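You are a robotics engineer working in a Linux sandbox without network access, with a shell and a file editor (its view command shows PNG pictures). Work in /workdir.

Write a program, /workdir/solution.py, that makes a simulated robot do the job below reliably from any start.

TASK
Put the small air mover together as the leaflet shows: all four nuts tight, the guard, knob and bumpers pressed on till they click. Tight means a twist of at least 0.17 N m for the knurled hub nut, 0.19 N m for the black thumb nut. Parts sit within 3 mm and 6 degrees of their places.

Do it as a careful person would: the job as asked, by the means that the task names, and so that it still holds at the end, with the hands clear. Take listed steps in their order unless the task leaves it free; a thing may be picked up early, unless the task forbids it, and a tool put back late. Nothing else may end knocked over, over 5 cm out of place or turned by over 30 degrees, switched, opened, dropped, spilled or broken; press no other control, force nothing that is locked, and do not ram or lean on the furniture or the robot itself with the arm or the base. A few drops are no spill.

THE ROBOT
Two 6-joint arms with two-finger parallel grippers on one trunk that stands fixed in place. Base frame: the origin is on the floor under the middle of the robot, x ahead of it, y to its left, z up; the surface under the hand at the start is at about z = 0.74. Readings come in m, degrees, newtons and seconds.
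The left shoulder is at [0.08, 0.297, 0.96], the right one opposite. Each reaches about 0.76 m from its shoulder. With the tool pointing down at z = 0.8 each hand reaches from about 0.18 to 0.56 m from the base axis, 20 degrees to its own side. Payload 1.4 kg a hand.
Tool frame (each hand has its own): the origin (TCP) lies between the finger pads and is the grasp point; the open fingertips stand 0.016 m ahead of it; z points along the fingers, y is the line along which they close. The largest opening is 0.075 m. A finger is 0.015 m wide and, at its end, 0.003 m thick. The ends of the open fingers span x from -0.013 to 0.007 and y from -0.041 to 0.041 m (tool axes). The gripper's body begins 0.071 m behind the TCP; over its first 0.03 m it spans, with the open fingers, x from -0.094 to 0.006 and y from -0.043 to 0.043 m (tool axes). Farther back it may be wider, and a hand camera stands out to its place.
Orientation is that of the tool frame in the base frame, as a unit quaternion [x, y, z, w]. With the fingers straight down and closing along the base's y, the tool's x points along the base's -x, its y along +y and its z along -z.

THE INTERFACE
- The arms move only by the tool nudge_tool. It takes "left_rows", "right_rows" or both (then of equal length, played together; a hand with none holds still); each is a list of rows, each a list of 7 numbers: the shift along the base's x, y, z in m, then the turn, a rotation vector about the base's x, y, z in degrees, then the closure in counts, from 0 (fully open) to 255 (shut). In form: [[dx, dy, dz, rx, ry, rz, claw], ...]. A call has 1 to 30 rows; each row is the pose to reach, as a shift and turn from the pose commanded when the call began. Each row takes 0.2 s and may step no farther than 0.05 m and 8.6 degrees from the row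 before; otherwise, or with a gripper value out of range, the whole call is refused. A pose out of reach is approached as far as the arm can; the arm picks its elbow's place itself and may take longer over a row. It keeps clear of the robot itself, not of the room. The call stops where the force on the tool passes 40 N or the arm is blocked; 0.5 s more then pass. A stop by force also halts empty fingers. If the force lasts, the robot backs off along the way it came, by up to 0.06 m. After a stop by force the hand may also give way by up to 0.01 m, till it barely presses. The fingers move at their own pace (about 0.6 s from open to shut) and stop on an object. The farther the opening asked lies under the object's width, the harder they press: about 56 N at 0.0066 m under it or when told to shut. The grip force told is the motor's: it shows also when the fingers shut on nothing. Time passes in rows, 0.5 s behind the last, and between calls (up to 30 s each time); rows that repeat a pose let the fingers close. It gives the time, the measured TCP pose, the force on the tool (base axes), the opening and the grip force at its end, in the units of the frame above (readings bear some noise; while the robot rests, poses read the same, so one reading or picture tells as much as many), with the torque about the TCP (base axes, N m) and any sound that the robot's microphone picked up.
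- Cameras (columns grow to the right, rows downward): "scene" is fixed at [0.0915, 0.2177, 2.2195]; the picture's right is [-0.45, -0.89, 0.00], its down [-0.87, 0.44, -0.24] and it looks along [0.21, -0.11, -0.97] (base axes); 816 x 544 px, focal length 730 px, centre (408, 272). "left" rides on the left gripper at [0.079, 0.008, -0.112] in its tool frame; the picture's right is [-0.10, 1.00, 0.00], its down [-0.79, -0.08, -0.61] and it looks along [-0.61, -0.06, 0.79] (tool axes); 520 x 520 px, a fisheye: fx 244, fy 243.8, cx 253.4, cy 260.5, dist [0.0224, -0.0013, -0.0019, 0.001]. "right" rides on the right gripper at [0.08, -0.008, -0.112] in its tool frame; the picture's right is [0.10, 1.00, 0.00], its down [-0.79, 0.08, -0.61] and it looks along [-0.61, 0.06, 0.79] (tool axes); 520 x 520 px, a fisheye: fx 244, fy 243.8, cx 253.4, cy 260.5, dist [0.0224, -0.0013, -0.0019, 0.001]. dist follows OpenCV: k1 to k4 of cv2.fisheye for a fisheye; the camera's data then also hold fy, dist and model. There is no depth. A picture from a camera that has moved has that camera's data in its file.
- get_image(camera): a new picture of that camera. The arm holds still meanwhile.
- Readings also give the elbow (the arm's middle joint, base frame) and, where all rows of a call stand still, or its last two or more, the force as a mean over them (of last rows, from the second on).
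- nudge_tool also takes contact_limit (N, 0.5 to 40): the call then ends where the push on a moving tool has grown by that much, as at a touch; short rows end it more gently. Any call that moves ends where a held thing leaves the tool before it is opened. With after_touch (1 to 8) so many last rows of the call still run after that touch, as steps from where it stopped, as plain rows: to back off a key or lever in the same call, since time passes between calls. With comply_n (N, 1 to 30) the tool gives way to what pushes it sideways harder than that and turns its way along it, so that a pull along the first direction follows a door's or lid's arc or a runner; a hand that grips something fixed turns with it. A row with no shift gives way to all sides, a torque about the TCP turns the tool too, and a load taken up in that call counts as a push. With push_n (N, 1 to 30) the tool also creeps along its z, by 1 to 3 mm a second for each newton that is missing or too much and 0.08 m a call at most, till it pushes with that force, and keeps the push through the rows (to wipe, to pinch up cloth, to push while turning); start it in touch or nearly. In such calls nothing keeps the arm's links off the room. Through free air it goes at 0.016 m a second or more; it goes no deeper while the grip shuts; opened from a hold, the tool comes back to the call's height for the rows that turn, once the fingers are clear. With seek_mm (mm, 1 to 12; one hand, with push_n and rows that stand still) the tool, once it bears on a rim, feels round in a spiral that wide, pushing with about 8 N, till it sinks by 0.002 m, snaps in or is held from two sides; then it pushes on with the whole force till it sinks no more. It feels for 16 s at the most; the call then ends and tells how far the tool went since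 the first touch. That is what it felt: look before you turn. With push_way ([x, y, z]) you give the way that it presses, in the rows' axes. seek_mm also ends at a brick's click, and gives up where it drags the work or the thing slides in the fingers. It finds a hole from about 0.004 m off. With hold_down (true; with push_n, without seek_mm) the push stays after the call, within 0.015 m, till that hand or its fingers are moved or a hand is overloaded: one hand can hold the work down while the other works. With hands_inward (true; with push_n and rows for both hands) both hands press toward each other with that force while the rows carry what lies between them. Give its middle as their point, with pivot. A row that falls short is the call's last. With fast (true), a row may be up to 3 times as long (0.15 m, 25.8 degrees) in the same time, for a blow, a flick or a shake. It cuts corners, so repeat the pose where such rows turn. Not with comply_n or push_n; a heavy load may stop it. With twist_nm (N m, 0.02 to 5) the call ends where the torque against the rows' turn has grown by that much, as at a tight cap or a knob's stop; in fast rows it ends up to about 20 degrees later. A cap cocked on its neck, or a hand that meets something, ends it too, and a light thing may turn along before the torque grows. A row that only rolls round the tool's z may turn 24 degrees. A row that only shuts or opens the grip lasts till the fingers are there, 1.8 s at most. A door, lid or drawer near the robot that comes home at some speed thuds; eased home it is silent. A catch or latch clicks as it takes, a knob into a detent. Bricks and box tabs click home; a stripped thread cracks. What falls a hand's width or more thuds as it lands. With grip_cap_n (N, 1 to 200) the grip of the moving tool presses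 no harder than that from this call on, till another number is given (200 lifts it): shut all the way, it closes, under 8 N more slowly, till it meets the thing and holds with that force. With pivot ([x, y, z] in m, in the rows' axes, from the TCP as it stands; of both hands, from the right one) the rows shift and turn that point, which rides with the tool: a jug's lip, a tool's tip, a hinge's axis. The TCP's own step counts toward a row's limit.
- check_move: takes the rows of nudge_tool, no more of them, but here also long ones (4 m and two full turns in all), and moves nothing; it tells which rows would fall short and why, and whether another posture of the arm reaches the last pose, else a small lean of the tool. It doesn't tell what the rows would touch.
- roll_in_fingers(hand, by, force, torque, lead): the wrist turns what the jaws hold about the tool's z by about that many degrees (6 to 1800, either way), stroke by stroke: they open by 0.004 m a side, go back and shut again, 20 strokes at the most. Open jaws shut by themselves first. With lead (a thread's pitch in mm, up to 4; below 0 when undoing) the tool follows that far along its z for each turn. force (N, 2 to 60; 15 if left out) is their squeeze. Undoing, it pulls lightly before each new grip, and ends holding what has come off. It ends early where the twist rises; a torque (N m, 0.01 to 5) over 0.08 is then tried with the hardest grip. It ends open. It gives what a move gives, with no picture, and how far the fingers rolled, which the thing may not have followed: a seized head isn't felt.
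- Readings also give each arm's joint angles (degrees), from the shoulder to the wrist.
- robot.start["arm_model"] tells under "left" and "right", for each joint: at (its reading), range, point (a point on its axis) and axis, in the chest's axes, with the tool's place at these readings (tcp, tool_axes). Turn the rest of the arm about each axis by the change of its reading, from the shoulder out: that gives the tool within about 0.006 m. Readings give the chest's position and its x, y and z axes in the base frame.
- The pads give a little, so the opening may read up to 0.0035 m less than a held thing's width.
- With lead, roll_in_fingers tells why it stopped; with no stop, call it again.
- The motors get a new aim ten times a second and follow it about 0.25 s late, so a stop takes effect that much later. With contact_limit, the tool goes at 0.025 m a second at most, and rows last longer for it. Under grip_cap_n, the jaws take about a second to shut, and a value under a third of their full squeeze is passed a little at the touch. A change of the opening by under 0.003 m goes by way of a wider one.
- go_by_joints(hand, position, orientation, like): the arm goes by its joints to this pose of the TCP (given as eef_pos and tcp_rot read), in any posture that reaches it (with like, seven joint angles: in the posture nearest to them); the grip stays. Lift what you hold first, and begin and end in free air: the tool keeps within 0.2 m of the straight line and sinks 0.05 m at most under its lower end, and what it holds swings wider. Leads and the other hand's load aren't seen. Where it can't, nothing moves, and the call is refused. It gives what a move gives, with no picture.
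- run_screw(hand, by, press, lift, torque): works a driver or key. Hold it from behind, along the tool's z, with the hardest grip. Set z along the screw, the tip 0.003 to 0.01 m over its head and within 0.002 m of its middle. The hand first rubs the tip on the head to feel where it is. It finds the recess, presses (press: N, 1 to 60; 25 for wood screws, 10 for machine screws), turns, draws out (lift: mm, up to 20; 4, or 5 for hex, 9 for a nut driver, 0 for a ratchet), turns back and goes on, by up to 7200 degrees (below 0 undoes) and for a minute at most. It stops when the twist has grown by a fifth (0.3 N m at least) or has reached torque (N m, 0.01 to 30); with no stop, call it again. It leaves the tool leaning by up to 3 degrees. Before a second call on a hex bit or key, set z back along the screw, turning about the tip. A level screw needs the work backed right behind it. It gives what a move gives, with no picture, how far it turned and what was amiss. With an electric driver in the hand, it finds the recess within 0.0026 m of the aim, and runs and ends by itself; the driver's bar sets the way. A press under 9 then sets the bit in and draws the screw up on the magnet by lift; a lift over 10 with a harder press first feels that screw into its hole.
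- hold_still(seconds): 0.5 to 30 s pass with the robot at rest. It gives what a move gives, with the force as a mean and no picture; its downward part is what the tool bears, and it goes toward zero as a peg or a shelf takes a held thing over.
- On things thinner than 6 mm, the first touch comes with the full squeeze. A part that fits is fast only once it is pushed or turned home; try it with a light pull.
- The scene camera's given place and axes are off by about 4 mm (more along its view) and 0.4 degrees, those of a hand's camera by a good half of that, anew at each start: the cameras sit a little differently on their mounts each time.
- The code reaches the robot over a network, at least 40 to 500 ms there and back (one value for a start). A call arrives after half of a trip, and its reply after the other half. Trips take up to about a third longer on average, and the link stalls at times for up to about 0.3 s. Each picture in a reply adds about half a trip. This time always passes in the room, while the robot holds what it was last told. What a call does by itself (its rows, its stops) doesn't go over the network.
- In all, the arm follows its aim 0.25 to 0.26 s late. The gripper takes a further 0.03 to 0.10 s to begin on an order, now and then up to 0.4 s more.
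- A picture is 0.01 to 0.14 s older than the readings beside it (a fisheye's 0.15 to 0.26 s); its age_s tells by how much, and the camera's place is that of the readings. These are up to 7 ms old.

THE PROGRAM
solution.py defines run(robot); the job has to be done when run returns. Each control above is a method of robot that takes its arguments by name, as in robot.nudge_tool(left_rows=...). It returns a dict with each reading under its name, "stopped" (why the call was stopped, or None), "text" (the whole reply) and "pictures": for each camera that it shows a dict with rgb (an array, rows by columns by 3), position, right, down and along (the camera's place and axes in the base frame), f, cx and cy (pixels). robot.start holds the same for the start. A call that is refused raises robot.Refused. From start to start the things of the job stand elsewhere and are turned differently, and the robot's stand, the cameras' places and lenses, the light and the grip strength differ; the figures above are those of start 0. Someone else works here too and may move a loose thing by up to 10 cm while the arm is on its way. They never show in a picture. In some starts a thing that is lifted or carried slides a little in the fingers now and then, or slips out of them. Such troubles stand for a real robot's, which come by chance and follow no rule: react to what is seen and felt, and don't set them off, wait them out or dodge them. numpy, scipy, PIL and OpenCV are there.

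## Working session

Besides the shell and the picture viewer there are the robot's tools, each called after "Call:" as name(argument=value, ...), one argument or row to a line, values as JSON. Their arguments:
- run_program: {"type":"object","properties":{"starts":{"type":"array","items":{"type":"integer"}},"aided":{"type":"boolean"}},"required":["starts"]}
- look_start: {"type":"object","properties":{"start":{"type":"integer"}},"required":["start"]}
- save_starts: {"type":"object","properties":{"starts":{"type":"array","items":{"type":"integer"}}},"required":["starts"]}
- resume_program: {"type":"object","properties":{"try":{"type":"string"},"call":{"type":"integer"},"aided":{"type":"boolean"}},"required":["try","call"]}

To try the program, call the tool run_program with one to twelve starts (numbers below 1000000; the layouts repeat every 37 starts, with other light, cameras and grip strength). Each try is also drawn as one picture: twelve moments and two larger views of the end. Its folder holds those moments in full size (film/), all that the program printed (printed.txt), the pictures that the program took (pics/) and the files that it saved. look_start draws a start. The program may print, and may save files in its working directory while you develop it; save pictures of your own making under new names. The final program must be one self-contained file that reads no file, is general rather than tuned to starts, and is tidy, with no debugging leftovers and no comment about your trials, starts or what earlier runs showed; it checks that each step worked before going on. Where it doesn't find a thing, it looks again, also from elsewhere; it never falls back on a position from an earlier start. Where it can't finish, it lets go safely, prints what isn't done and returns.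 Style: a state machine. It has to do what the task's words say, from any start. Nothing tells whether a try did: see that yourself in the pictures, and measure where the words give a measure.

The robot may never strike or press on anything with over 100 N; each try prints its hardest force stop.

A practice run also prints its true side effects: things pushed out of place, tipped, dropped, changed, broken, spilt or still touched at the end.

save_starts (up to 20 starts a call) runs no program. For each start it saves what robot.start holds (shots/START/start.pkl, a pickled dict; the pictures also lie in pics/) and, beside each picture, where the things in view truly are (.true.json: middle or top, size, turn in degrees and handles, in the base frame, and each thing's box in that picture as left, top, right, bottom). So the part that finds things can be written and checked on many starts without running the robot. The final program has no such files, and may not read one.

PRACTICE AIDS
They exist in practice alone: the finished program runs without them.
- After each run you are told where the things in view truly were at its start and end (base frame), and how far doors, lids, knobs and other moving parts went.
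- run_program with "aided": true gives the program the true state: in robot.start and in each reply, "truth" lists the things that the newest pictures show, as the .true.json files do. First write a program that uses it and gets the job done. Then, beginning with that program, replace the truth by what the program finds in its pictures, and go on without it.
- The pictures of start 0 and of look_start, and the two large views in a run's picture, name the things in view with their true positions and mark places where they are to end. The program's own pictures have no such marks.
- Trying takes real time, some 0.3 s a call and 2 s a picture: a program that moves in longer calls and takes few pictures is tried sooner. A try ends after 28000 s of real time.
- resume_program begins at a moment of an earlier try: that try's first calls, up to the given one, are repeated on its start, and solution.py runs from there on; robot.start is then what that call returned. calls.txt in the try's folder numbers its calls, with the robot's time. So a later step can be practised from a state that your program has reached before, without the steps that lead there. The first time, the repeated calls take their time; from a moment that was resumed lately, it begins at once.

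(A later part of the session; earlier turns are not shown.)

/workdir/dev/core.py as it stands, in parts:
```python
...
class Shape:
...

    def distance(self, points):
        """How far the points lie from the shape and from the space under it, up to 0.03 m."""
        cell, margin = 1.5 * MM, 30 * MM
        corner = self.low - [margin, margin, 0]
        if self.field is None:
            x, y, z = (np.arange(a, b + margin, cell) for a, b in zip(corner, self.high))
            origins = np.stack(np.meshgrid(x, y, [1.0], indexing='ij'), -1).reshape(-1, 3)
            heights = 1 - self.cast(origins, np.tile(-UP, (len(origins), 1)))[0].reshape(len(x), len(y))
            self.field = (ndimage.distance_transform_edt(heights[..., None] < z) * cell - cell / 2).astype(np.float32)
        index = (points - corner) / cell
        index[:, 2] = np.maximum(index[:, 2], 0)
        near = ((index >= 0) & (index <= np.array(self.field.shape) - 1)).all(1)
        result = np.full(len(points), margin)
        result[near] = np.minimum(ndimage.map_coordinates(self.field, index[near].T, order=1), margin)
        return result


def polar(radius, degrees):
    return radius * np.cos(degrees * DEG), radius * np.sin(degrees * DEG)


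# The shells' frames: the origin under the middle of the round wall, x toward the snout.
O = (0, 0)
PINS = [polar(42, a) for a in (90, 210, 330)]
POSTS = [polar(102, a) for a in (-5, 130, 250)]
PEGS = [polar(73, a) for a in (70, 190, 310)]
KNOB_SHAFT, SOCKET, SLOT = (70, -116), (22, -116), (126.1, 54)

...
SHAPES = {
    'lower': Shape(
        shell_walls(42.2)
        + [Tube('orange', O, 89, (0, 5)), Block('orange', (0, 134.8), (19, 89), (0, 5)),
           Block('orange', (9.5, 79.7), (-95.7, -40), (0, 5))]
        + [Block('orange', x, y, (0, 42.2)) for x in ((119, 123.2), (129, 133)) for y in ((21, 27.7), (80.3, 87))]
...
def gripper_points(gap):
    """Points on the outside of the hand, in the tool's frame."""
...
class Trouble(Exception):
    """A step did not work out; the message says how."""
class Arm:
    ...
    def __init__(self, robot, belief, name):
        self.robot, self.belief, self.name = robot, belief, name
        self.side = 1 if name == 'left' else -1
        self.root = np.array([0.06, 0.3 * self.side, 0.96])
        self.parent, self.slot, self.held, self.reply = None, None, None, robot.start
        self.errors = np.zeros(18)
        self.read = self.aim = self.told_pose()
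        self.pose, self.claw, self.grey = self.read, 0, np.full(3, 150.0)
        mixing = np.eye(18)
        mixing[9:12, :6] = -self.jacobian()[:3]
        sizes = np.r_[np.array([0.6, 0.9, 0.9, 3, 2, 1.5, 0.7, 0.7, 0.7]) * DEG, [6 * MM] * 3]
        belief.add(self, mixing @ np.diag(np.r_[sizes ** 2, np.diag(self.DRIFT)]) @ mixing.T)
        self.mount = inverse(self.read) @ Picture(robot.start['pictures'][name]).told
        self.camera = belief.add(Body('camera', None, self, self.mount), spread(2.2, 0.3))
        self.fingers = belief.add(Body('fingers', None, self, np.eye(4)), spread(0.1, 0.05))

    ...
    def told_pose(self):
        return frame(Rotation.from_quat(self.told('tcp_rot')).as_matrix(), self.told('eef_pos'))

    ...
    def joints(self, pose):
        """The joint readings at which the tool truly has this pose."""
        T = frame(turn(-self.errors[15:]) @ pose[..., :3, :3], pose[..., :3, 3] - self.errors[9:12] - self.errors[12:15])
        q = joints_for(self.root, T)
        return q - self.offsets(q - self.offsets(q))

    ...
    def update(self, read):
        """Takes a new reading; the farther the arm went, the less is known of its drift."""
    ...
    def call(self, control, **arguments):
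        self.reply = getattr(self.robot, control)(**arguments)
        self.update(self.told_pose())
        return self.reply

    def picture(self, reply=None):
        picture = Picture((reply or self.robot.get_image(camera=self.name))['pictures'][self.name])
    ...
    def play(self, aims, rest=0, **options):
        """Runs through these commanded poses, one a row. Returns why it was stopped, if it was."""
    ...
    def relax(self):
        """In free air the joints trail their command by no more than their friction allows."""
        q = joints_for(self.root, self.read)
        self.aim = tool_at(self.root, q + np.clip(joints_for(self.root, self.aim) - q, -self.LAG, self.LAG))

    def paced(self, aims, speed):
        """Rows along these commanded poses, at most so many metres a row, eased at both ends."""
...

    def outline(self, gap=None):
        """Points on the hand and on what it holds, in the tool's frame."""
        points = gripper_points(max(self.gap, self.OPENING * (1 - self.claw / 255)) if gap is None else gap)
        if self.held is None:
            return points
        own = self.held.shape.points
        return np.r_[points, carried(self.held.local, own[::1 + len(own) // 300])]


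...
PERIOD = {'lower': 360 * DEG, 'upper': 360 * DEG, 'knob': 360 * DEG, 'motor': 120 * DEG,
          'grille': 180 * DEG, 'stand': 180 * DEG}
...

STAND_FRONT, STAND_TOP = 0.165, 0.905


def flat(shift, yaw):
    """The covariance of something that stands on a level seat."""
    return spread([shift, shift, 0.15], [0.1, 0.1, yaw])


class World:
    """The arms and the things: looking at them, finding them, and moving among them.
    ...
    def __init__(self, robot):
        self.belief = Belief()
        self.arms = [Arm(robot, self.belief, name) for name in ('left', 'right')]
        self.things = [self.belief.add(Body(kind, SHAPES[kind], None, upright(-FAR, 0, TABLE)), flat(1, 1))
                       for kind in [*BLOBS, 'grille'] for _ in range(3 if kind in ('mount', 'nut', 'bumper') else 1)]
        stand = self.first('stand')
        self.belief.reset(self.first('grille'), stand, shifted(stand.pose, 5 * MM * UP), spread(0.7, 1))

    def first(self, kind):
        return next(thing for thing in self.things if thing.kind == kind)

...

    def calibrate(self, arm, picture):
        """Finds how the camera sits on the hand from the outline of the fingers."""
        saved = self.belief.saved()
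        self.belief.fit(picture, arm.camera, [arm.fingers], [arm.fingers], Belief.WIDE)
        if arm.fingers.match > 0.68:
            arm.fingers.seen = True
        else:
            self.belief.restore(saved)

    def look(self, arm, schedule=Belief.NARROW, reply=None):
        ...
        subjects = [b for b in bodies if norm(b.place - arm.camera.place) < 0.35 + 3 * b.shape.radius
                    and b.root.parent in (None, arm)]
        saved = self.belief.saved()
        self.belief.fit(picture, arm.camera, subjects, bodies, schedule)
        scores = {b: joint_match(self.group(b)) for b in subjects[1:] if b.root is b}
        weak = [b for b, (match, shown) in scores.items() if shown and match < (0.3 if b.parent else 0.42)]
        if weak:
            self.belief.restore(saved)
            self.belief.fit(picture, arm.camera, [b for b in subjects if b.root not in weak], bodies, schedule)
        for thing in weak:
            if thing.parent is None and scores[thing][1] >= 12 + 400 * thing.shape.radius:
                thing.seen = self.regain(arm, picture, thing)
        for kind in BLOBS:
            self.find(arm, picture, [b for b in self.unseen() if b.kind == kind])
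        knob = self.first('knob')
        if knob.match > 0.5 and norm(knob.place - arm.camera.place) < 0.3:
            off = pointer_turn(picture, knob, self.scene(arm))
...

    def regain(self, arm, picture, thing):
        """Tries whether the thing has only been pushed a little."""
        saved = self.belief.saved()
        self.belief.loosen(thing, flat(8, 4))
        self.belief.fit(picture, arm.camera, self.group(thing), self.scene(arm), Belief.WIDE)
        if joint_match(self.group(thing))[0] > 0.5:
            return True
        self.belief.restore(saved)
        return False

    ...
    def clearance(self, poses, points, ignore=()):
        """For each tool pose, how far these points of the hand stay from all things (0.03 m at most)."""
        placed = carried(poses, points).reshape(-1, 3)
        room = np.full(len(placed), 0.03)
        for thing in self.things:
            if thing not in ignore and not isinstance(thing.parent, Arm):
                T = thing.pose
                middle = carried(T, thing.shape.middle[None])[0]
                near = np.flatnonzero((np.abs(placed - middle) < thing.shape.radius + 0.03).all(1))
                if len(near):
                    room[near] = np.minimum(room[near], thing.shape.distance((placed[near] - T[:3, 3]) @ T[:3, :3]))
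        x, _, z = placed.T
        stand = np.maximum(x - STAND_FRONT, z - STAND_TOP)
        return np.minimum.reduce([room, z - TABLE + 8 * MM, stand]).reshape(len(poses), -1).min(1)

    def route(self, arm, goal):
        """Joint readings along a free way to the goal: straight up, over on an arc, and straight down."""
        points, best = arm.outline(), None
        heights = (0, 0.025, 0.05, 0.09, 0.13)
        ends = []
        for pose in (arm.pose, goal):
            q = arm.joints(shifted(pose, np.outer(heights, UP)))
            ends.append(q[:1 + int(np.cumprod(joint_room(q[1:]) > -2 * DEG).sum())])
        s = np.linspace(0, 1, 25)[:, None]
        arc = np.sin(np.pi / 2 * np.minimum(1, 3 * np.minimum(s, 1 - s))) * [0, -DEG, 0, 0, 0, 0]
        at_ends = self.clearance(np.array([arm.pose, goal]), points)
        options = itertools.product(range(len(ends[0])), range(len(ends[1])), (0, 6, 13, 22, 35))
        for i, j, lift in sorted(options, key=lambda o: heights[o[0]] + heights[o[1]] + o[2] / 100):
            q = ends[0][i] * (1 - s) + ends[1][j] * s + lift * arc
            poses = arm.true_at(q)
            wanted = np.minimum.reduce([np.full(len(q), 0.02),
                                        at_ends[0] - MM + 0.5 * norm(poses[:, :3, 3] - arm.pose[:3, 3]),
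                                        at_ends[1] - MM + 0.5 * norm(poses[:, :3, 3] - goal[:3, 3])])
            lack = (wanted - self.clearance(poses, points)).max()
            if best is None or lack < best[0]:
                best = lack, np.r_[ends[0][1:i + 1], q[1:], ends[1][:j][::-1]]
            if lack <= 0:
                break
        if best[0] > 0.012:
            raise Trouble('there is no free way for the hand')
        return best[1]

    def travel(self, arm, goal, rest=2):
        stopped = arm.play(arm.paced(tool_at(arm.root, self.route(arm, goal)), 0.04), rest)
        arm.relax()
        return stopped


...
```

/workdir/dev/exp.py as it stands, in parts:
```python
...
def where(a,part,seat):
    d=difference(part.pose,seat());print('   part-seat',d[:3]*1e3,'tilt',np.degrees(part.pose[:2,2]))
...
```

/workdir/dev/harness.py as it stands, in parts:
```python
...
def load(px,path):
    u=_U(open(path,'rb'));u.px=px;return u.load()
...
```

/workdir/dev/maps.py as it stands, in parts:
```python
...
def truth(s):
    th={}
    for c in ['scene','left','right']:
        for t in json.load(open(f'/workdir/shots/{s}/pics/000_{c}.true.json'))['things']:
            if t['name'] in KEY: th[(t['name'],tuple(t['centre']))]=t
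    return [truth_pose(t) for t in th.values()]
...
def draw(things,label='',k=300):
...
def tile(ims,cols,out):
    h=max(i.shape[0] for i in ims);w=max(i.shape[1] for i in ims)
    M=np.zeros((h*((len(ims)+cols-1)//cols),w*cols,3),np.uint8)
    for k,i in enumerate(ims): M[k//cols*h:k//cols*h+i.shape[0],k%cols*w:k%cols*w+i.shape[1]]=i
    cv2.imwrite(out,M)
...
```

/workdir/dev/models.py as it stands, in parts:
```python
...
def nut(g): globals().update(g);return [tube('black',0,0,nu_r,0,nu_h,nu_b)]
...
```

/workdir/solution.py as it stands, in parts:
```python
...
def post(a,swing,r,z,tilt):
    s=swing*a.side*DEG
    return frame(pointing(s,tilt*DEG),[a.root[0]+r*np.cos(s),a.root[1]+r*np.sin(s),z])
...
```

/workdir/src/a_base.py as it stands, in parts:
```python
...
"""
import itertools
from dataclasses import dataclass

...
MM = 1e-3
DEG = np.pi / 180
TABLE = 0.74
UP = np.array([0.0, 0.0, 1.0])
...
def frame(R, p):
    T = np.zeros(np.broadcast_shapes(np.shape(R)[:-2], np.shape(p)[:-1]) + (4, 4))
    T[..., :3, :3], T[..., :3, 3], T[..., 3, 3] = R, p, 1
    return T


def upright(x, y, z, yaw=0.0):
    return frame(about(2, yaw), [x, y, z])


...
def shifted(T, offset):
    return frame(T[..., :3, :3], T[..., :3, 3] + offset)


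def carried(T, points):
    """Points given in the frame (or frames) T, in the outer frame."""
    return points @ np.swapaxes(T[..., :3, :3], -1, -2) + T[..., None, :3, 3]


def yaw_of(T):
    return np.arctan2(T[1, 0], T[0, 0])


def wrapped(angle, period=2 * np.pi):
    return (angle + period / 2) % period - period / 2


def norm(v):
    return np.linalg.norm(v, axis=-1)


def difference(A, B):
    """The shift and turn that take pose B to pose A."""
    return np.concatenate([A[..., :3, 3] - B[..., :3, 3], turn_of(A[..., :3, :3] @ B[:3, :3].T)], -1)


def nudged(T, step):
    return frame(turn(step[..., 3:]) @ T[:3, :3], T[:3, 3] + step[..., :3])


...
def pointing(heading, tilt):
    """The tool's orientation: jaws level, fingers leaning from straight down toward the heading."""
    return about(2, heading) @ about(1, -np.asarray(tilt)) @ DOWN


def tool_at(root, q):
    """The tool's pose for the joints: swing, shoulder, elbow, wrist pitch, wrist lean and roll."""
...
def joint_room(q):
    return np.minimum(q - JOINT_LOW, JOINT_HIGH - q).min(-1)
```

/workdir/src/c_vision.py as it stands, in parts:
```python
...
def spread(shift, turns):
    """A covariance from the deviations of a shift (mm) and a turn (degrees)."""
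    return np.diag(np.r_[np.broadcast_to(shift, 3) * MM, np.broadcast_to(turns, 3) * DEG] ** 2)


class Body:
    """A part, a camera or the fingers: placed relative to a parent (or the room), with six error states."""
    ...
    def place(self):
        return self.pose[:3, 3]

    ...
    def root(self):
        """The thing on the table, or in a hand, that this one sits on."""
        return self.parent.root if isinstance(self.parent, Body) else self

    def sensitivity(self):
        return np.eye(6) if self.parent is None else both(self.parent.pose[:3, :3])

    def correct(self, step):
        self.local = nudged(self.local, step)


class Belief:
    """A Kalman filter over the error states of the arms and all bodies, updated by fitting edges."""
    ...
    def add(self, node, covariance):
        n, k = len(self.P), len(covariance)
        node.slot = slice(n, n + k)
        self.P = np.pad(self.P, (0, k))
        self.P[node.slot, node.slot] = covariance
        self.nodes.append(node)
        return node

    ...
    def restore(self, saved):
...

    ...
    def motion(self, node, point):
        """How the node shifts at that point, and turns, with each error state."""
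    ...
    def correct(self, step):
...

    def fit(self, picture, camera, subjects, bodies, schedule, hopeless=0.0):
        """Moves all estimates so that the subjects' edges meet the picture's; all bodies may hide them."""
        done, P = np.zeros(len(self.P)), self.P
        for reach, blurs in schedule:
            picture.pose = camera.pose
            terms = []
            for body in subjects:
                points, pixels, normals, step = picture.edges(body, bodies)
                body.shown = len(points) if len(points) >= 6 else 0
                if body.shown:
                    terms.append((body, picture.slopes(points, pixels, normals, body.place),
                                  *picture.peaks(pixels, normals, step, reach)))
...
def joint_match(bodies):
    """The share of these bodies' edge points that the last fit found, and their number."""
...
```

```bash
cd /workdir/src; git -C /workdir init -q 2>/dev/null; cp -r /workdir/src /workdir/src_v2; rm g_hand.py
cat > g_plan.py <<'E'
# ---------------------------------------------------------------- seats and holds

# The leaflet's steps: the part, what it goes on, where, the heights (mm) at which it rests and at which it
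# first meets its seat, and how it is fastened.
LEAFLET = [
    ('mount', 'lower', PINS, 7, 31.2, None),
    ('motor', 'lower', [O], 21, 31.2, None),
    ('impeller', 'motor', [O], 28, 62.7, None),
    ('hub nut', 'motor', [O], 58, 62.7, 'screw'),
    ('knob', 'lower', [KNOB_SHAFT], 34, 44, 'press'),
    ('capacitor', 'lower', [SOCKET], 16, 32, None),
    ('grille', 'lower', [SLOT], 7, 43, None),
    ('upper', 'lower', [O], 44, 60, None),
    ('nut', 'lower', POSTS, 98, 103.6, 'screw'),
    ('bumper', 'upper', PEGS, 47, 55.3, 'press'),
    ('guard', 'upper', [O], 55, 61, 'press'),
]
# How far each nut runs down its thread, and the thread's pitch.
THREADS = {'hub nut': (7 * MM, 1.05 * MM), 'nut': (7 * MM, 1.0 * MM)}
LIFT = 0.025


@dataclass(eq=False)
class Seat:
    """A place for a part on another part or, without a base, on the table."""
    kind: str
    base: Body
    local: np.ndarray
    depth: float = 0.0
    fastening: str = None
    part: Body = None
    turned: float = 0.0
    done: bool = False

    @property
    def pose(self):
        return self.local if self.base is None else self.base.pose @ self.local

    def miss(self, part):
        """How far the part is from this seat, where the two meet: the upper shell at its ears, all else at its foot."""
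        mouth = np.array([[0, 0, 44 * MM * (self.kind == 'upper')]])
        return (carried(part.pose, mouth) - carried(self.pose, mouth))[0]

    def skew(self, part):
        """How far the part leans, and how far it is turned, against this seat."""
        yaw = wrapped(yaw_of(part.pose) - yaw_of(self.pose), PERIOD[self.kind]) if self.kind in PERIOD else 0.0
        return norm(part.pose[:3, 2] - self.pose[:3, 2]), yaw


@dataclass
class Grip:
    """How a part is held (mm, degrees): how low the fingertips go, how wide it is there, how much wider the jaws
    open, how far from its axis they sit, the lines they may close along, and the tool's best tilt."""
    tip: float
    width: float
    slack: float = 14
    radius: float = 0
    lines: range = range(0, 360, 10)
    tilt: float = 0

    @property
    def opening(self):
        return (self.width + self.slack) * MM


GRIPS = {
    'mount': Grip(3, 20), 'nut': Grip(4, 25), 'hub nut': Grip(3, 24), 'bumper': Grip(4, 20), 'knob': Grip(4, 28),
    'capacitor': Grip(23, 26), 'motor': Grip(36, 7.5), 'impeller': Grip(7, 25.5), 'guard': Grip(12, 24),
    'grille': Grip(56, 4.5, 16, lines=range(0, 360, 180)),
    'upper': Grip(33, 43, 18, 68.5, range(100, 350, 10), 20),
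    'lower': Grip(20, 4, 18, 88, range(100, 350, 10), 20),
}
PAD = np.array([0, 0, 9 * MM])
TILTS = np.array([0, 10, 20, 30, 38, 45, 52]) * DEG
LINES = np.arange(0, 360, 10)


def hold_pose(grip, tilt, side, line):
    """The tool's pose in the part's frame, with the jaws closing along this line (degrees)."""
    tilt, side, line = np.broadcast_arrays(tilt, side, line)
    R = pointing((line + side) * DEG, tilt)
    spot = np.stack([*polar(grip.radius, line), grip.tip + 7 * (np.cos(tilt) + np.sin(tilt))], -1) * MM
    return frame(R, spot - R @ PAD)


def crowding(room):
    return np.where(room > 1.5 * MM, 12 * np.exp(-np.abs(room) / (3 * MM)), np.inf)


@functools.lru_cache(None)
def holds(kind):
    """All holds on a part, by tilt, side and line, and how awkward each is in itself."""
    grip = GRIPS[kind]
    tilt, side, line = np.meshgrid(TILTS, [90, -90] if grip.radius else [90], LINES, indexing='ij')
    poses = hold_pose(grip, tilt, side, line)
    room = SHAPES[kind].distance(carried(poses, gripper_points(grip.opening)).reshape(-1, 3))
    cost = (tilt / DEG - grip.tilt) ** 2 / (20 if grip.tilt else 30) ** 2 + crowding(room.reshape(*tilt.shape, -1).min(-1) + MM)
    return poses, np.where(np.isin(line, grip.lines), cost, np.inf)


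def strain(arm, tools, rise):
    """How awkward these tool poses, and those so much above them, are for the arm's joints."""
    q = arm.joints(tools)
    room = np.minimum(joint_room(q), joint_room(arm.joints(shifted(tools, rise * UP))))
    return np.where(room > 0, (q[..., 5] / (110 * DEG)) ** 2 + 2 * np.exp(-np.abs(room) / (5 * DEG)), np.inf)


def tool_costs(world, arm, part, tools, rise):
    """How awkward these tool poses are, for the joints and for the room that the hand has."""
    cost = strain(arm, tools, rise)
    usable = np.isfinite(cost)
    if usable.any():
        cost[usable] += crowding(world.clearance(tools[usable], gripper_points(GRIPS[part.kind].opening), [part]))
    return cost


def hold_costs(world, part, poses, rise, roughly=False):
    """The costs of all holds, by arm, tilt, side and line, for the part standing in these poses."""
    tools, own = holds(part.kind)
    usable = np.isfinite(own)
    tools = poses[..., None, :, :] @ tools[usable]
    table = np.full(poses.shape[:-2] + (2,) + own.shape, np.inf)
    table[..., usable] = own[usable] / 2 + np.stack(
        [strain(arm, tools, rise) if roughly else tool_costs(world, arm, part, tools, rise) for arm in world.arms], -2)
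    return table


def alike(table, kind):
    """For each hold, the cost of the best one that the part's symmetry makes equal to it."""
    steps = round(PERIOD.get(kind, 10 * DEG) / (10 * DEG))
    return np.tile(table.reshape(*table.shape[:-1], -1, steps).min(-2), len(LINES) // steps)


def least(table):
    return table.min((-1, -2, -3, -4))


# ---------------------------------------------------------------- planning

RELAY_COST = 2.5


@dataclass
class Leg:
    """One hand takes one part, by this hold, to this seat."""
    arm: Arm
    part: Body
    hold: np.ndarray
    seat: Seat
    cost: float

    @property
    def grip(self):
        return GRIPS[self.part.kind]


def best_leg(world, part, table, seat):
    index = np.unravel_index(table.argmin(), table.shape)
    return Leg(world.arms[index[0]], part, holds(part.kind)[0][index[1:]], seat, table[index])


def free_poses(world, part, taken=()):
    """Poses in which the part could stand on the table, clear of all else and of these poses of the lower shell."""
    x, y = (np.arange(a, b, 0.035) for a, b in zip(*world.bounds))
    yaws = np.arange(0, PERIOD.get(part.kind, 30 * DEG) - DEG, 30 * DEG)
    poses = np.array([upright(a, b, TABLE, yaw) for a, b, yaw in itertools.product(x, y, yaws)])
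    poses = poses[np.min([norm(poses[:, :2, 3] - arm.root[:2]) for arm in world.arms], 0) < 0.6]
    points = carried(poses, part.shape.footprint())
    inside = (points[..., :2] > world.bounds[0] - 5 * MM) & (points[..., :2] < world.bounds[1] + 5 * MM)
    poses, points = poses[inside.all((1, 2))], points[inside.all((1, 2))]
    others = [b for b in world.things if b is not part] + [Body('lower', SHAPES['lower'], None, T) for T in taken]
    room = np.min([b.distance(points).min(1) for b in others], 0)
    return poses[room > (0.012 if part.shape.radius > 0.05 else 0.028)]


def plan_stop(world, part, take, put=None, taken=()):
    """The best leg to a free place on the table from which the part can be taken on; its cost is that of both legs."""
    def totals(there):
        onward = least(there if put is None else there + put)
        return take + alike(there, part.kind) + onward[..., None, None, None, None] + RELAY_COST

    poses = free_poses(world, part, taken)
    poses = poses[::1 + len(poses) // 200]
    way = 2 * norm(poses[:, :3, 3] - part.place)
    order = np.argsort(least(totals(hold_costs(world, part, poses, LIFT, True))) + way)
    legs = [best_leg(world, part, totals(hold_costs(world, part, poses[k], LIFT)) + way[k], Seat(part.kind, None, poses[k]))
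            for k in order[:8]]
    return min(legs, key=lambda leg: leg.cost, default=Leg(None, part, None, None, np.inf))


def plan_leg(world, part, seat):
    """The next leg of the part's way to its seat: straight there, or to a stop where it is gripped anew."""
    take = hold_costs(world, part, part.pose, LIFT)
    put = alike(hold_costs(world, part, seat.pose, seat.depth + LIFT), part.kind)
    leg = best_leg(world, part, take + put, seat)
    if leg.cost > (least(take) + least(put) + RELAY_COST + 0.5) and part.kind != 'grille':
        leg = min(leg, plan_stop(world, part, take, put), key=lambda leg: leg.cost)
    return leg


def way_between(start, end):
    step = difference(end, start)
    return np.array([nudged(start, share * step) for share in np.linspace(0, 1, 7)])


def in_the_way(world, shell, poses):
    """The things that the shell would meet in these poses, or would stand too close to in the last."""
    points = carried(poses, shell.shape.footprint())
    wanted = np.r_[np.full(len(poses) - 1, 0.008), 0.02]
    rooms = {b: b.distance(points).min(1) for b in world.things if b.parent is None and b is not shell}
    return [b for b, room in rooms.items() if (room < np.minimum(wanted, room[0] - MM)).any()]


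def plan_shell(world, seats):
    """The pose of the lower shell in which these seats are easiest to reach, counting the work of getting it there."""
    shell, grille = world.first('lower'), world.first('grille')
    x, y, _ = shell.place
    moves = itertools.product(np.arange(0, -0.22, -0.02), np.arange(-0.1, 0.11, 0.025), np.arange(-120, 121, 15) * DEG)
    poses = np.array([upright(x + dx, y + dy, TABLE, yaw_of(shell.pose) + yaw) for dx, dy, yaw in moves])
    front = carried(poses, shell.shape.footprint())[..., 0].min(1)
    poses = np.r_[[shell.pose], poses[front > world.bounds[0, 0] - 0.01]]
    steps = difference(poses, shell.pose)
    cost = (norm(steps) > 1e-6) * (1 + 4 * norm(steps[:, :3]) + norm(steps[:, 3:]) / (60 * DEG))
    for seat in seats:
        spot = (poses @ seat.local)[:, :2, 3]
        side = np.sign(sum(b.place[1] for b in world.things if b.kind == seat.kind and b.root.seen))
        far = np.array([(np.maximum(norm(spot - arm.root[:2]) - 0.42, 0) / 0.16) ** 3 for arm in world.arms])
        cost += (far + [[RELAY_COST / 2 * (arm.side != side)] for arm in world.arms]).min(0)
        cost += 2 * far.min(0) * (seat.fastening == 'screw')
        if seat.kind == 'grille' and grille.root.seen:
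            put = alike(hold_costs(world, grille, poses @ seat.local, seat.depth + LIFT, True), 'grille')
            cost += np.minimum(least(hold_costs(world, grille, grille.pose, LIFT) + put), 30)
    best = np.inf, shell.pose
    for k in np.argsort(cost):
        if cost[k] > best[0]:
            break
        blockers = in_the_way(world, shell, way_between(shell.pose, poses[k]))
        total = cost[k] + sum(np.inf if b.kind == 'stand' else 0.7 + 25 * b.shape.radius for b in blockers)
        best = min(best, (total, poses[k]), key=lambda t: t[0])
    return best[1]


def plan_drag(world, goal):
    """A hold on the lower shell's wall by which one hand can draw it to the goal, or a good part of the way."""
    shell = world.first('lower')
    way = way_between(shell.pose, goal)
    pull = (goal[:3, 3] - shell.place) @ shell.pose[:3, :3]
    trailing = norm(pull) - np.stack(polar(1, LINES), -1) @ pull[:2]
    tables = hold_costs(world, shell, way, LIFT)
    legs = [best_leg(world, shell, tables[:n + 1].max(0) + tables[0] + 10 * trailing + 1.5 * (6 - n), Seat('lower', None, way[n]))
            for n in (6, 4, 2)]
    return min(legs, key=lambda leg: leg.cost)


def plan_strokes(world, nut, pose):
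    """The arm, the tilt, and the first and last line (degrees) of the longest good stroke on a nut in this pose."""
    table = hold_costs(world, nut, pose, 0.012)[:, :, 0]
    own = holds(nut.kind)[1][:, 0] / 2
    worst, options = table - own, []
    for steps in range(1, 21):
        worst = np.maximum(worst, np.roll(table - own, steps, -1))
        cost = 40 / steps + worst + 2 * own
        arm, tilt, line = np.unravel_index(cost.argmin(), cost.shape)
        options.append((cost.min(), world.arms[arm], TILTS[tilt], LINES[line], LINES[line] - 10 * steps))
    cost, *stroke = min(options, key=lambda option: option[0])
    if not np.isfinite(cost):
        raise Trouble(f'no hand has room to turn the {nut.kind}')
    return stroke


E
python - <<'E'
import re
def sub(f,a,b,n=1):
    s=open(f).read();assert s.count(a)>=1,(f,a);open(f,'w').write(s.replace(a,b) if n==0 else s.replace(a,b,n))
sub('a_base.py','import itertools\n','import collections\nimport enum\nimport functools\nimport itertools\n')
sub('b_shapes.py','''        return result


def polar''','''        return result

    @functools.lru_cache(None)
    def footprint(self):
        """Points on the table that cover the ground under the shape."""
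        cell = np.clip(self.radius / 9, 6 * MM, 12 * MM)
        x, y = (np.linspace(a, b, 2 + int((b - a) / cell)) for a, b in zip(self.low[:2], self.high[:2]))
        points = np.stack(np.meshgrid(x, y, [0.0], indexing='ij'), -1).reshape(-1, 3)
        under = (self.distance(points) < cell / 3).reshape(len(x), len(y))
        return points[ndimage.binary_fill_holes(under).ravel()]


def polar''')
sub('c_vision.py','''    def sensitivity(self):
        return np.eye(6) if''','''    def distance(self, points):
        """How far these points of the room lie from the body, up to 0.03 m."""
        T, room = self.pose, np.full(points.shape[:-1], 0.03)
        near = (np.abs(points - carried(T, self.shape.middle[None])[0]) < self.shape.radius + 0.03).all(-1)
        if near.any():
            room[near] = self.shape.distance((points[near] - T[:3, 3]) @ T[:3, :3])
        return room

    def sensitivity(self):
        return np.eye(6) if''')
s=open('f_world.py').read()
a=s.index('        placed = carried(poses, points).reshape(-1, 3)');b=s.index('    def route(')
s=s[:a]+'''        placed = carried(poses, points)
        x, _, z = np.moveaxis(placed, -1, 0)
        stand = np.maximum(x - STAND_FRONT, z - STAND_TOP)
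        leaflet = max(self.bounds[1, 0], 0.6) + 0.025 + 0.7 * (z - TABLE) - x
        rooms = [b.distance(placed) for b in self.things if b not in ignore and not isinstance(b.parent, Arm)]
        return np.minimum.reduce(rooms + [z - TABLE + 8 * MM, stand, leaflet]).min(-1)

'''+s[b:]
a=s.index('    def travel(')
s=s[:a]+'''    def travel(self, arm, goal):
        """Takes the hand to the goal through free air, once the other one is out of the way."""
        for other in self.arms:
            if other is not arm:
                self.park(other)
        self.fly(arm, goal)

    def park(self, arm):
        goal = arm.post(*PARKING)
        if norm(arm.pose[:3, 3] - goal[:3, 3]) > 0.04:
            self.fly(arm, goal)

    def fly(self, arm, goal):
        stopped = arm.play(arm.paced(tool_at(arm.root, self.route(arm, goal)), 0.04), 2)
        arm.relax()
        if stopped:
            raise Trouble(f'the {arm.name} arm was stopped on its way')


'''
s=s.replace('''STAND_FRONT, STAND_TOP = 0.165, 0.905
''','''STAND_FRONT, STAND_TOP = 0.165, 0.905
# Places for a hand: the arm's swing outward (degrees), its reach, its height, and the tool's tilt and turn (degrees).
PARKING = (40, 0.27, 0.96, 10, 0)
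LOOKOUTS = [(-50, 0.36, 0.92, 10, 0), (-40, 0.52, 0.92, 25, 0), (-15, 0.58, 0.92, 25, 0), (15, 0.52, 0.92, 20, 0),
            (-5, 0.34, 0.92, 10, 0), (35, 0.36, 0.92, 10, 0)]
MORE_LOOKOUTS = [(swing, reach, 0.9, tilt, 30 * side) for side in (1, -1)
                 for reach, tilt, swings in ((0.28, 0, (-60, -20, 20)), (0.43, 10, (25, -5, -30, -50)), (0.56, 30, (-30, -5, 15)))
                 for swing in swings]
''')
s=s.replace('''spread(0.7, 1))

    def first''','''spread(0.7, 1))
        self.bounds = np.array([[0.45, 0.0], [0.45, 0.0]])

    def first''')
s=s.replace('''    def calibrate(self''','''    def widen_bounds(self):
        """The table is known to reach at least as far as things have been seen standing on it."""
        points = [carried(b.pose, b.shape.footprint())[:, :2] for b in self.things if b.parent is None and b.seen]
        points = np.vstack([self.bounds] + points)
        self.bounds = np.array([points.min(0), points.max(0)])

    def calibrate(self''')
s=s.replace('''        saved = self.belief.saved()
        self.belief.fit(picture, arm.camera, subjects, bodies, schedule)
        scores''','''        saved = self.belief.saved()
        start = self.best_start(arm, picture, subjects, bodies)
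        self.belief.fit(picture, arm.camera, subjects, bodies, schedule, start=start)
        scores''')
s=s.replace("if b.root not in weak], bodies, schedule)","if b.root not in weak], bodies, schedule, start=start)")
s=s.replace('''    def regain(''','''    def best_start(self, arm, picture, subjects, bodies):
        """While the camera's bearing is poorly known, tries the fit from several sides of the estimate."""
        H = self.belief.motion(arm.camera, arm.camera.place)[3:]
        variances, axes = np.linalg.eigh(H @ self.belief.P @ H.T)
        ways = self.belief.P @ H.T @ axes / np.sqrt(variances)
        if variances[-1] < (1.5 * DEG) ** 2 or len(subjects) < 2:
            return None
        saved, tried = self.belief.saved(), []
        for start in [0 * ways[:, 0], *(1.3 * ways[:, 1:].T), *(-1.3 * ways[:, 1:].T)]:
            self.belief.fit(picture, arm.camera, subjects, bodies, Belief.WIDE[:3], start=start)
            tried.append((joint_match(subjects[1:])[0], start))
            self.belief.restore(saved)
        return max(tried, key=lambda t: t[0])[1]

    def regain(''')
open('f_world.py','w').write(s)
sub('c_vision.py','schedule, hopeless=0.0):','schedule, hopeless=0.0, start=None):')
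sub('c_vision.py','''        done, P = np.zeros(len(self.P)), self.P
''','''        done, P = np.zeros(len(self.P)) if start is None else start, self.P
        self.correct(done)
''')
sub('d_arm.py','''        self.update(self.told_pose())
        return self.reply
''','''        self.update(self.told_pose())
        self.clicks += 'snap' in self.reply['text'] or 'click' in self.reply['text']
        return self.reply
''')
sub('d_arm.py','self.pose, self.claw, self.grey = self.read, 0, np.full(3, 150.0)','self.pose, self.claw, self.clicks, self.grey = self.read, 0, 0, np.full(3, 150.0)')
sub('d_arm.py','''    def outline(''','''    def post(self, swing, reach, height, tilt, heading):
        """A pose over the table; a hand that holds something keeps its tilt."""
        x, y = self.root[:2] + polar(reach, swing * self.side)
        tilt = np.arccos(min(-self.pose[2, 2], 1)) if self.held else tilt * DEG
        return frame(pointing((swing + heading) * self.side * DEG, tilt), [x, y, height])

    def outline(''')
E
cd ../dev; cat build.py; cat > plan_test.py <<'E'
from harness import *
from core import *
from maps import truth,draw,tile
class Fake:
    def __init__(s,n): s.start=pickle.load(open(f'/workdir/shots/{n}/start.pkl','rb'))
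def world(n):
    w=World(Fake(n))
    for k,T in truth(n):
        b=[b for b in w.things if b.kind==k and not b.seen][0]
        if k=='grille': b=w.first('stand');T=shifted(T,[0,0,-.005])
        b.local=T;b.seen=True
    w.widen_bounds();return w
def desc(l):
    if not np.isfinite(l.cost): return f'{l.part.kind[:3]}:FAIL'
    return f"{l.part.kind[:3]}{'>' if l.seat.base is None else ':'}{l.arm.name[0]}{np.degrees(np.arccos(-l.hold[2,2])):.0f}/{l.cost:.1f}"
def test(n):
    t0=time.process_time();w=world(n);out=[];sh=w.first('lower')
    seats=[Seat(k,w.first(b),upright(x*MM,y*MM,z*MM),(e-z)*MM,f) for k,b,sp,z,e,f in LEAFLET for x,y in sp]
    before=[(b.kind,b.pose) for b in w.things if b.root.seen];p0=sh.pose;stops=[]
    for it in range(12):
        goal=plan_shell(w,seats)
        if norm(difference(goal,sh.pose))<1e-6: break
        way=way_between(sh.pose,goal);bl=in_the_way(w,sh,way)
        if bl:
            l=plan_stop(w,bl[0],hold_costs(w,bl[0],bl[0].pose,LIFT),None,way)
        else: l=plan_drag(w,goal)
        out.append(desc(l))
        if not np.isfinite(l.cost): break
        l.part.local=l.seat.pose
    t1=time.process_time()-t0
    after=[(b.kind,b.pose) for b in w.things if b.root.seen]
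    out.append(f"[{p0[0,3]:.2f},{p0[1,3]:.2f},{yaw_of(p0)/DEG:.0f}->{sh.place[0]:.2f},{sh.place[1]:.2f},{yaw_of(sh.pose)/DEG:.0f}]")
    used=set()
    for s in seats:
        c=[b for b in w.things if b.kind==s.kind and b.root.seen and b not in used]
        if not c: continue
        p=min(c,key=lambda b:norm(b.place-s.pose[:3,3]));used.add(p)
        for it in range(3):
            l=plan_leg(w,p,s);out.append(desc(l))
            if not np.isfinite(l.cost) or l.seat is s: break
            p.local=l.seat.pose
            if p.kind=='upper': after.append((p.kind,p.pose))
        p.parent,p.local=s.base,s.local
        if s.fastening=='screw':
            p.local=shifted(p.local,-.007*UP)
            try: a,t,l0,l1=plan_strokes(w,p,p.pose);out.append(f"({a.name[0]}{t/DEG:.0f}:{l0-l1})")
            except Trouble: out.append('(FAIL)')
    print(n,f'cpu{t1:.0f}/{time.process_time()-t0:.0f}',' '.join(out),flush=True)
    return draw(after,str(n))
if __name__=='__main__':
    from multiprocessing import Pool
    L=[int(a) for a in sys.argv[1:]] or range(20)
    tile(Pool(2).map(test,L,1),4,'../v/a.png')
E
export OMP_NUM_THREADS=1 OPENBLAS_NUM_THREADS=1; python build.py; python plan_test.py
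```

```text
import glob
src=''.join(open(f).read() for f in sorted(glob.glob('/workdir/src/[a-z]_*.py')))
open('/workdir/dev/core.py','w').write(src.rstrip()+'\n')
0 cpu4/7 low>l20/0.8 [0.48,0.05,-90->0.42,-0.00,-75] mou:l10/3.8 mou:l0/3.7 mou:l10/3.9 mot:r10/1.1 imp:r20/3.6 hub:r10/1.4 (l10:190) kno:l30/4.0 cap:r52/5.1 gri:r20/1.2 upp:l20/0.8 nut:r0/2.0 (r0:200) nut:l10/1.6 (l10:200) nut:l10/1.4 (r0:190) bum:l20/5.2 gua:r10/4.2
1 cpu4/8 low>r20/0.8 [0.41,-0.06,-89->0.37,-0.03,-89] mou:r10/3.9 mou:l10/3.8 mou:l0/4.0 mot:r0/1.0 imp:r10/3.3 hub:r0/1.3 (l10:190) kno:l20/3.3 cap:r10/3.2 gri:r10/1.0 upp:l20/0.7 nut:l38/3.6 (r0:200) nut:l30/2.5 (l10:190) nut:l10/1.4 (r0:190) bum:r10/4.9 gua:r10/4.2
2 cpu5/8 hub>r0/4.6 mou>l0/5.0 nut>l0/5.0 low>r30/3.6 [0.60,-0.06,177->0.46,0.04,-78] mou:l10/3.9 mou:l0/3.7 mou:l10/3.9 mot:r20/1.6 imp:r20/3.6 hub:l20/1.7 (l10:190) kno:l0/3.4 cap:r20/2.4 gri:r30/2.1 upp:l20/0.8 nut:r38/3.1 (r10:200) nut:l20/1.9 (l10:190) nut:l10/1.4 (r10:200) bum:l30/5.6 gua:r20/4.6
3 cpu7/13 kno>r0/4.8 mou>r0/5.3 mou>l0/5.2 nut>l0/4.7 low>l30/1.8 [0.51,-0.14,88->0.37,-0.07,88] mou:r10/3.8 mou:r0/3.8 mou:l10/3.9 mot:r0/1.1 imp:r0/3.2 hub:r0/1.3 (r10:180) kno:r20/3.8 cap:r10/1.9 gri:FAIL upp>l38/6.8 upp:l20/1.9 nut:l10/1.5 (l0:200) nut:l20/1.9 (l10:200) nut:l30/2.5 (r10:190) bum:r10/5.2 gua:r10/4.3
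4 cpu1/6 low>r20/0.8 [0.43,-0.05,-90->0.39,-0.03,-90] mou:l10/3.8 mou:l0/3.8 mou:l10/3.9 mot:r0/1.0 imp:r20/3.6 hub:r0/1.4 (l10:190) kno>l52/13.4 kno:l0/2.8 cap:r0/2.3 gri:r10/1.0 upp:l20/1.5 nut:l30/2.4 (r0:200) nut:l10/1.6 (l10:190) nut:l0/1.4 (r0:200) bum:r10/5.5 gua:r10/4.2
5 cpu1/4 low>l20/0.9 [0.43,-0.00,-90->0.39,-0.00,-90] mou:l10/3.8 mou:l0/3.7 mou:l0/3.9 mot:r0/1.1 imp:r10/3.3 hub:l10/1.3 (l10:190) kno:l0/2.8 cap:r0/2.3 gri:r10/0.9 upp:l20/0.7 nut:l38/3.1 (r0:200) nut:l0/2.6 (l10:200) nut:l20/1.8 (r0:200) bum:l20/5.0 gua:r10/4.2
6 cpu2/4 kno>l10/4.8 low>l30/1.6 [0.57,-0.01,-93->0.47,0.01,-48] mou:l20/4.1 mou:l10/3.8 mou:l38/5.3 mot:r20/1.4 imp:r30/4.2 hub:r20/1.7 (l10:200) kno:l30/4.4 cap:r10/1.9 gri:r38/3.0 upp:l20/1.0 nut:l38/3.0 (r30:140) nut:l45/3.8 (l10:200) nut:l10/1.6 (l10:200) bum:l30/5.7 gua:r20/4.6
7 cpu1/4 low>r20/0.9 [0.52,-0.07,-94->0.42,-0.02,-79] mou:l0/5.0 mou:l0/3.7 mou:l10/4.0 mot:r10/1.2 imp:r20/3.6 hub:r10/1.4 (l10:200) kno:l30/5.7 cap:r10/1.9 gri:r20/1.4 upp:l20/0.7 nut:l30/2.4 (r0:200) nut:l10/1.7 (l10:200) nut:l10/1.4 (r0:200) bum:l30/5.7 gua:r10/4.2
9 cpu1/4 low>l20/1.0 [0.50,0.00,-90->0.44,0.00,-60] mou:l20/4.4 mou:l0/3.7 mou:l20/4.1 mot:r10/1.2 imp:r30/4.2 hub:r10/1.5 (r10:200) kno:l52/6.0 cap:r20/2.6 gri:r30/1.8 upp:l30/1.3 nut:l38/3.0 (r10:200) nut:l10/1.6 (l10:190) nut:l10/1.5 (l0:200) bum:r30/5.7 gua:r20/4.5
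8 cpu4/8 kno>r0/4.8 bum>l0/4.8 low>r20/0.9 [0.53,-0.10,-90->0.43,-0.00,-45] mou:l20/4.1 mou:l0/3.7 mou:l10/4.1 mot:r10/1.1 imp:r30/4.1 hub:r10/1.4 (l10:190) kno:r0/2.8 cap:FAIL gri:r38/2.4 upp:l30/2.3 nut:l45/4.4 (r10:200) nut:l10/1.5 (l0:200) nut:l38/3.2 (l0:200) bum:l30/6.0 gua:r10/4.3
10 cpu5/10 kno>l30/5.8 hub>r0/4.9 mou>l0/5.0 nut>r0/4.9 low>r30/5.6 low>l30/1.6 [0.67,-0.14,178->0.47,-0.05,88] mou:l20/4.1 mou:l30/4.7 mou:l30/4.9 mot:r10/1.1 imp:r30/4.1 hub:r10/1.4 (r10:200) kno>l0/8.6 kno:l38/4.5 cap:r30/3.2 gri:r45/3.2 upp:l38/2.4 nut:l20/1.9 (l10:160) nut:r0/1.4 (r0:200) nut:l45/3.6 (r30:100) bum:l10/4.8 gua:r10/4.4
11 cpu2/9 nut>r0/4.8 low>r20/0.8 [0.44,-0.06,-87->0.38,-0.01,-87] mou:l10/4.2 mou:l0/3.7 mou:l0/4.0 mot:r0/1.1 imp:r10/3.3 hub:r10/1.4 (l10:190) kno:l0/2.8 cap:r0/2.3 gri:r10/1.0 upp>l30/5.0 upp:l20/0.9 nut:r0/1.5 (r0:200) nut:l10/1.6 (l10:190) nut:r0/1.7 (r0:200) bum:l20/5.1 gua:r10/4.2
13 cpu1/4 low>r20/1.1 [0.51,-0.12,-89->0.45,-0.09,-29] mou:l20/5.3 mou:l20/4.2 mot:r0/1.1 imp:r30/4.2 hub:r10/1.4 (r10:170) kno:r30/4.3 cap:r30/2.9 gri:r38/2.5 upp:l20/1.7 nut:r52/10.4 (r10:190) nut:l10/1.4 (r10:190) nut:l30/2.4 (r0:190) bum:l45/7.3 bum:r0/5.1 gua:r10/4.2
12 cpu3/6 kno>r20/5.1 nut>r0/5.0 low>r20/1.9 low>r20/0.9 [0.56,-0.17,72->0.46,-0.02,-33] mou:l0/5.1 mou:l10/3.8 mou:l20/4.4 mot:r10/1.2 imp:r30/4.4 hub:r10/1.4 (r10:190) kno:r0/3.5 cap:r10/2.0 gri:r52/4.3 upp:l38/2.6 nut:l38/3.5 (r30:130) nut:l10/1.5 (l0:190) nut:r0/1.4 (r0:190) bum:l52/9.4 gua:r30/5.1
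14 cpu1/6 low>r20/0.8 [0.47,-0.09,-90->0.43,-0.04,-90] mou:l20/4.2 mou:r52/6.8 mou:l10/4.2 mot:r10/1.0 imp:r30/4.2 hub:r10/1.4 (r10:190) kno:l0/3.7 cap:r10/2.0 gri:r30/1.8 upp>l38/6.2 upp:l20/1.1 nut:r0/1.5 (r0:200) nut:l38/3.0 (l30:140) nut:r30/2.8 (r0:200) bum:l30/6.0 gua:r10/4.2
15 cpu2/7 mou>l0/5.1 low>r20/1.7 [0.55,-0.06,178->0.43,-0.01,-92] mou:l20/4.1 mou:l0/3.7 mou:l10/4.0 mot:r10/1.2 imp:r10/3.4 hub:r10/1.4 (r10:200) kno:l0/3.1 cap:r10/2.0 gri:r20/1.3 upp>l30/5.5 upp:l20/1.1 nut:r10/2.1 (r0:200) nut:l20/1.9 (l20:150) nut:l10/1.4 (r0:200) bum:l30/5.6 gua:r10/4.3
17 cpu2/5 hub>r0/4.8 low>l20/1.0 [0.54,0.05,-89->0.42,0.03,-59] mou:l10/3.8 mou:l0/3.8 mou:l10/3.9 mot:r10/1.2 imp:r30/4.2 hub:r10/1.6 (l10:180) kno:l20/3.3 cap:r10/1.9 gri:r30/1.8 upp:l20/1.5 nut:l30/2.4 (r10:200) nut:l10/1.5 (l0:200) nut:l10/1.5 (l0:200) bum:l38/6.5 gua:r20/4.5
16 cpu2/8 nut>r0/4.9 low>r20/1.0 [0.49,0.01,4->0.39,0.01,-56] mou:r10/4.1 mou:l0/3.7 mou:l10/3.8 mot:r10/1.1 imp:r10/3.4 hub:r10/1.4 (l10:190) kno:l10/3.7 cap:r38/3.9 gri:r20/1.3 upp>l30/5.6 upp:l20/1.4 nut:r10/1.6 (r0:200) nut:l38/3.2 (l10:200) nut:l0/1.5 (l10:200) bum:l0/7.4 gua:r10/4.2
19 cpu1/4 nut>l10/4.7 low>l20/1.1 [0.58,0.10,-10->0.48,0.03,-40] mou:l10/3.9 mou:l0/3.8 mot:r20/1.5 imp:r38/4.8 hub:r20/1.8 (l10:190) kno:l30/4.4 cap:r10/2.0 gri:r45/3.1 upp:l30/1.6 nut:l38/3.1 (r30:100) nut:l10/1.5 (l10:200) nut:l10/1.6 (l10:200) bum:l30/5.7 bum:l30/5.7 gua:r20/4.9
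18 cpu5/8 mou>l10/5.1 mou>l0/5.0 nut>l0/4.9 nut>r10/5.2 low>r20/0.9 [0.58,-0.10,-89->0.46,0.00,-44] mou:r20/4.7 mou:l0/4.3 mou:l20/4.2 mot:r10/1.3 imp:r30/4.1 hub:r20/1.7 (l10:190) kno:l30/3.8 cap:r30/2.9 gri:r45/3.4 upp:l38/2.4 nut:l38/3.0 (r20:140) nut:l10/1.6 (l10:200) nut:r0/1.4 (l10:200) bum:l30/5.8 gua:r20/4.5
```

```bash
cd /workdir/dev; export OMP_NUM_THREADS=1 OPENBLAS_NUM_THREADS=1; cat > t13.py <<'E'
from plan_test import *
w=world(3);g=w.first('grille');print(g.place)
t=hold_costs(w,g,g.pose,LIFT);print(t[1,:,0][:,[0,18]].T)
t=hold_costs(w,g,g.pose,LIFT,True);print(t[1,:,0][:,[0,18]].T)
sh=w.first('lower');sh.local=upright(.37,-.07,.74,88*DEG)
P=sh.pose@upright(.1261,.054,.007)
for r in(0,1): print(hold_costs(w,g,P,.06,r)[1,:,0][:,[0,18]].T)
for k in GRIPS: 
    o=holds(k)[1];print(k,o.min((1,2)),np.isfinite(o[2]).sum())
import json
print(w.arms[0].robot.start['arm_model']['left'])
E
python t13.py
```

```text
[ 0.58 -0.48  0.74]
[[ inf  inf  inf 0.91 1.21 1.53 1.9 ]
 [ inf  inf  inf  inf  inf  inf  inf]]
[[ inf  inf  inf 0.91 1.21 1.53 1.9 ]
 [ inf  inf  inf  inf  inf  inf  inf]]
[[ inf  inf  inf  inf  inf  inf  inf]
 [1.39 0.71 0.91 6.87  inf  inf  inf]]
[[ inf  inf  inf  inf  inf  inf  inf]
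 [0.76 0.7  0.87 1.16 1.47 1.79 2.17]]
mount [0.89 1.   1.35 1.91 2.5  3.15 3.91] 36
nut [0.83 0.96 1.29 1.85 2.46 3.09 3.87] 36
hub nut [0.7  0.82 1.15 1.72 2.31 2.96 3.72] 36
bumper [0.91 1.02 1.35 1.91 2.51 3.16 3.91] 36
knob [0.74 0.85 1.17 1.74 2.34 2.99 3.75] 36
capacitor [0.72 0.83 1.17 1.74 2.34 3.   3.74] 36
motor [0.88 0.99 1.31 1.87 2.48 3.13 3.88] 36
impeller [2.91 3.02 3.35 3.91 4.51 5.16 5.91] 36
guard [4.06 4.17 4.51 5.06 5.67 6.31 7.07] 36
grille [0.75 0.87 1.2  1.75 2.36 3.   3.76] 2
upper [4.35 1.2  0.53 0.97 2.   4.72 8.44] 38
lower [2.25 1.14 0.66 0.9  1.64 2.71 4.52] 24
{'at': [-25.12, 5.35, 0.0, 102.03, 73.13, 90.53, -24.5], 'range': [[-148.0, 173.0], [-88.0, 118.0], [0.0, 0.0], [2.0, 175.0], [-88.0, 88.0], [2.0, 178.0], [-118.0, 118.0]], 'point': [[0.06, 0.3, -0.0409], [0.0781, 0.3085, 0.0], [0.0781, 0.3085, 0.0], [0.1004, 0.3189, 0.2629], [0.3283, 0.4258, 0.2469], [0.3635, 0.4423, 0.1726], [0.3273, 0.4257, 0.1376]], 'axis': [[0.0, 0.0, -1.0], [-0.4245, 0.9054, 0.0], [0.0, 0.0, 0.0], [-0.4245, 0.9054, 0.0], [-0.4245, 0.9054, 0.0], [0.9054, 0.4245, -0.0089], [0.0119, -0.0046, 0.9999]], 'slides': [False, False, False, False, False, False, False], 'tcp': [0.2817, 0.4258, 0.0072], 'tool_axes': [[-0.9999, -0.0107, 0.0119], [-0.0106, 0.9999, 0.0047], [-0.0119, 0.0046, -0.9999]]}
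```

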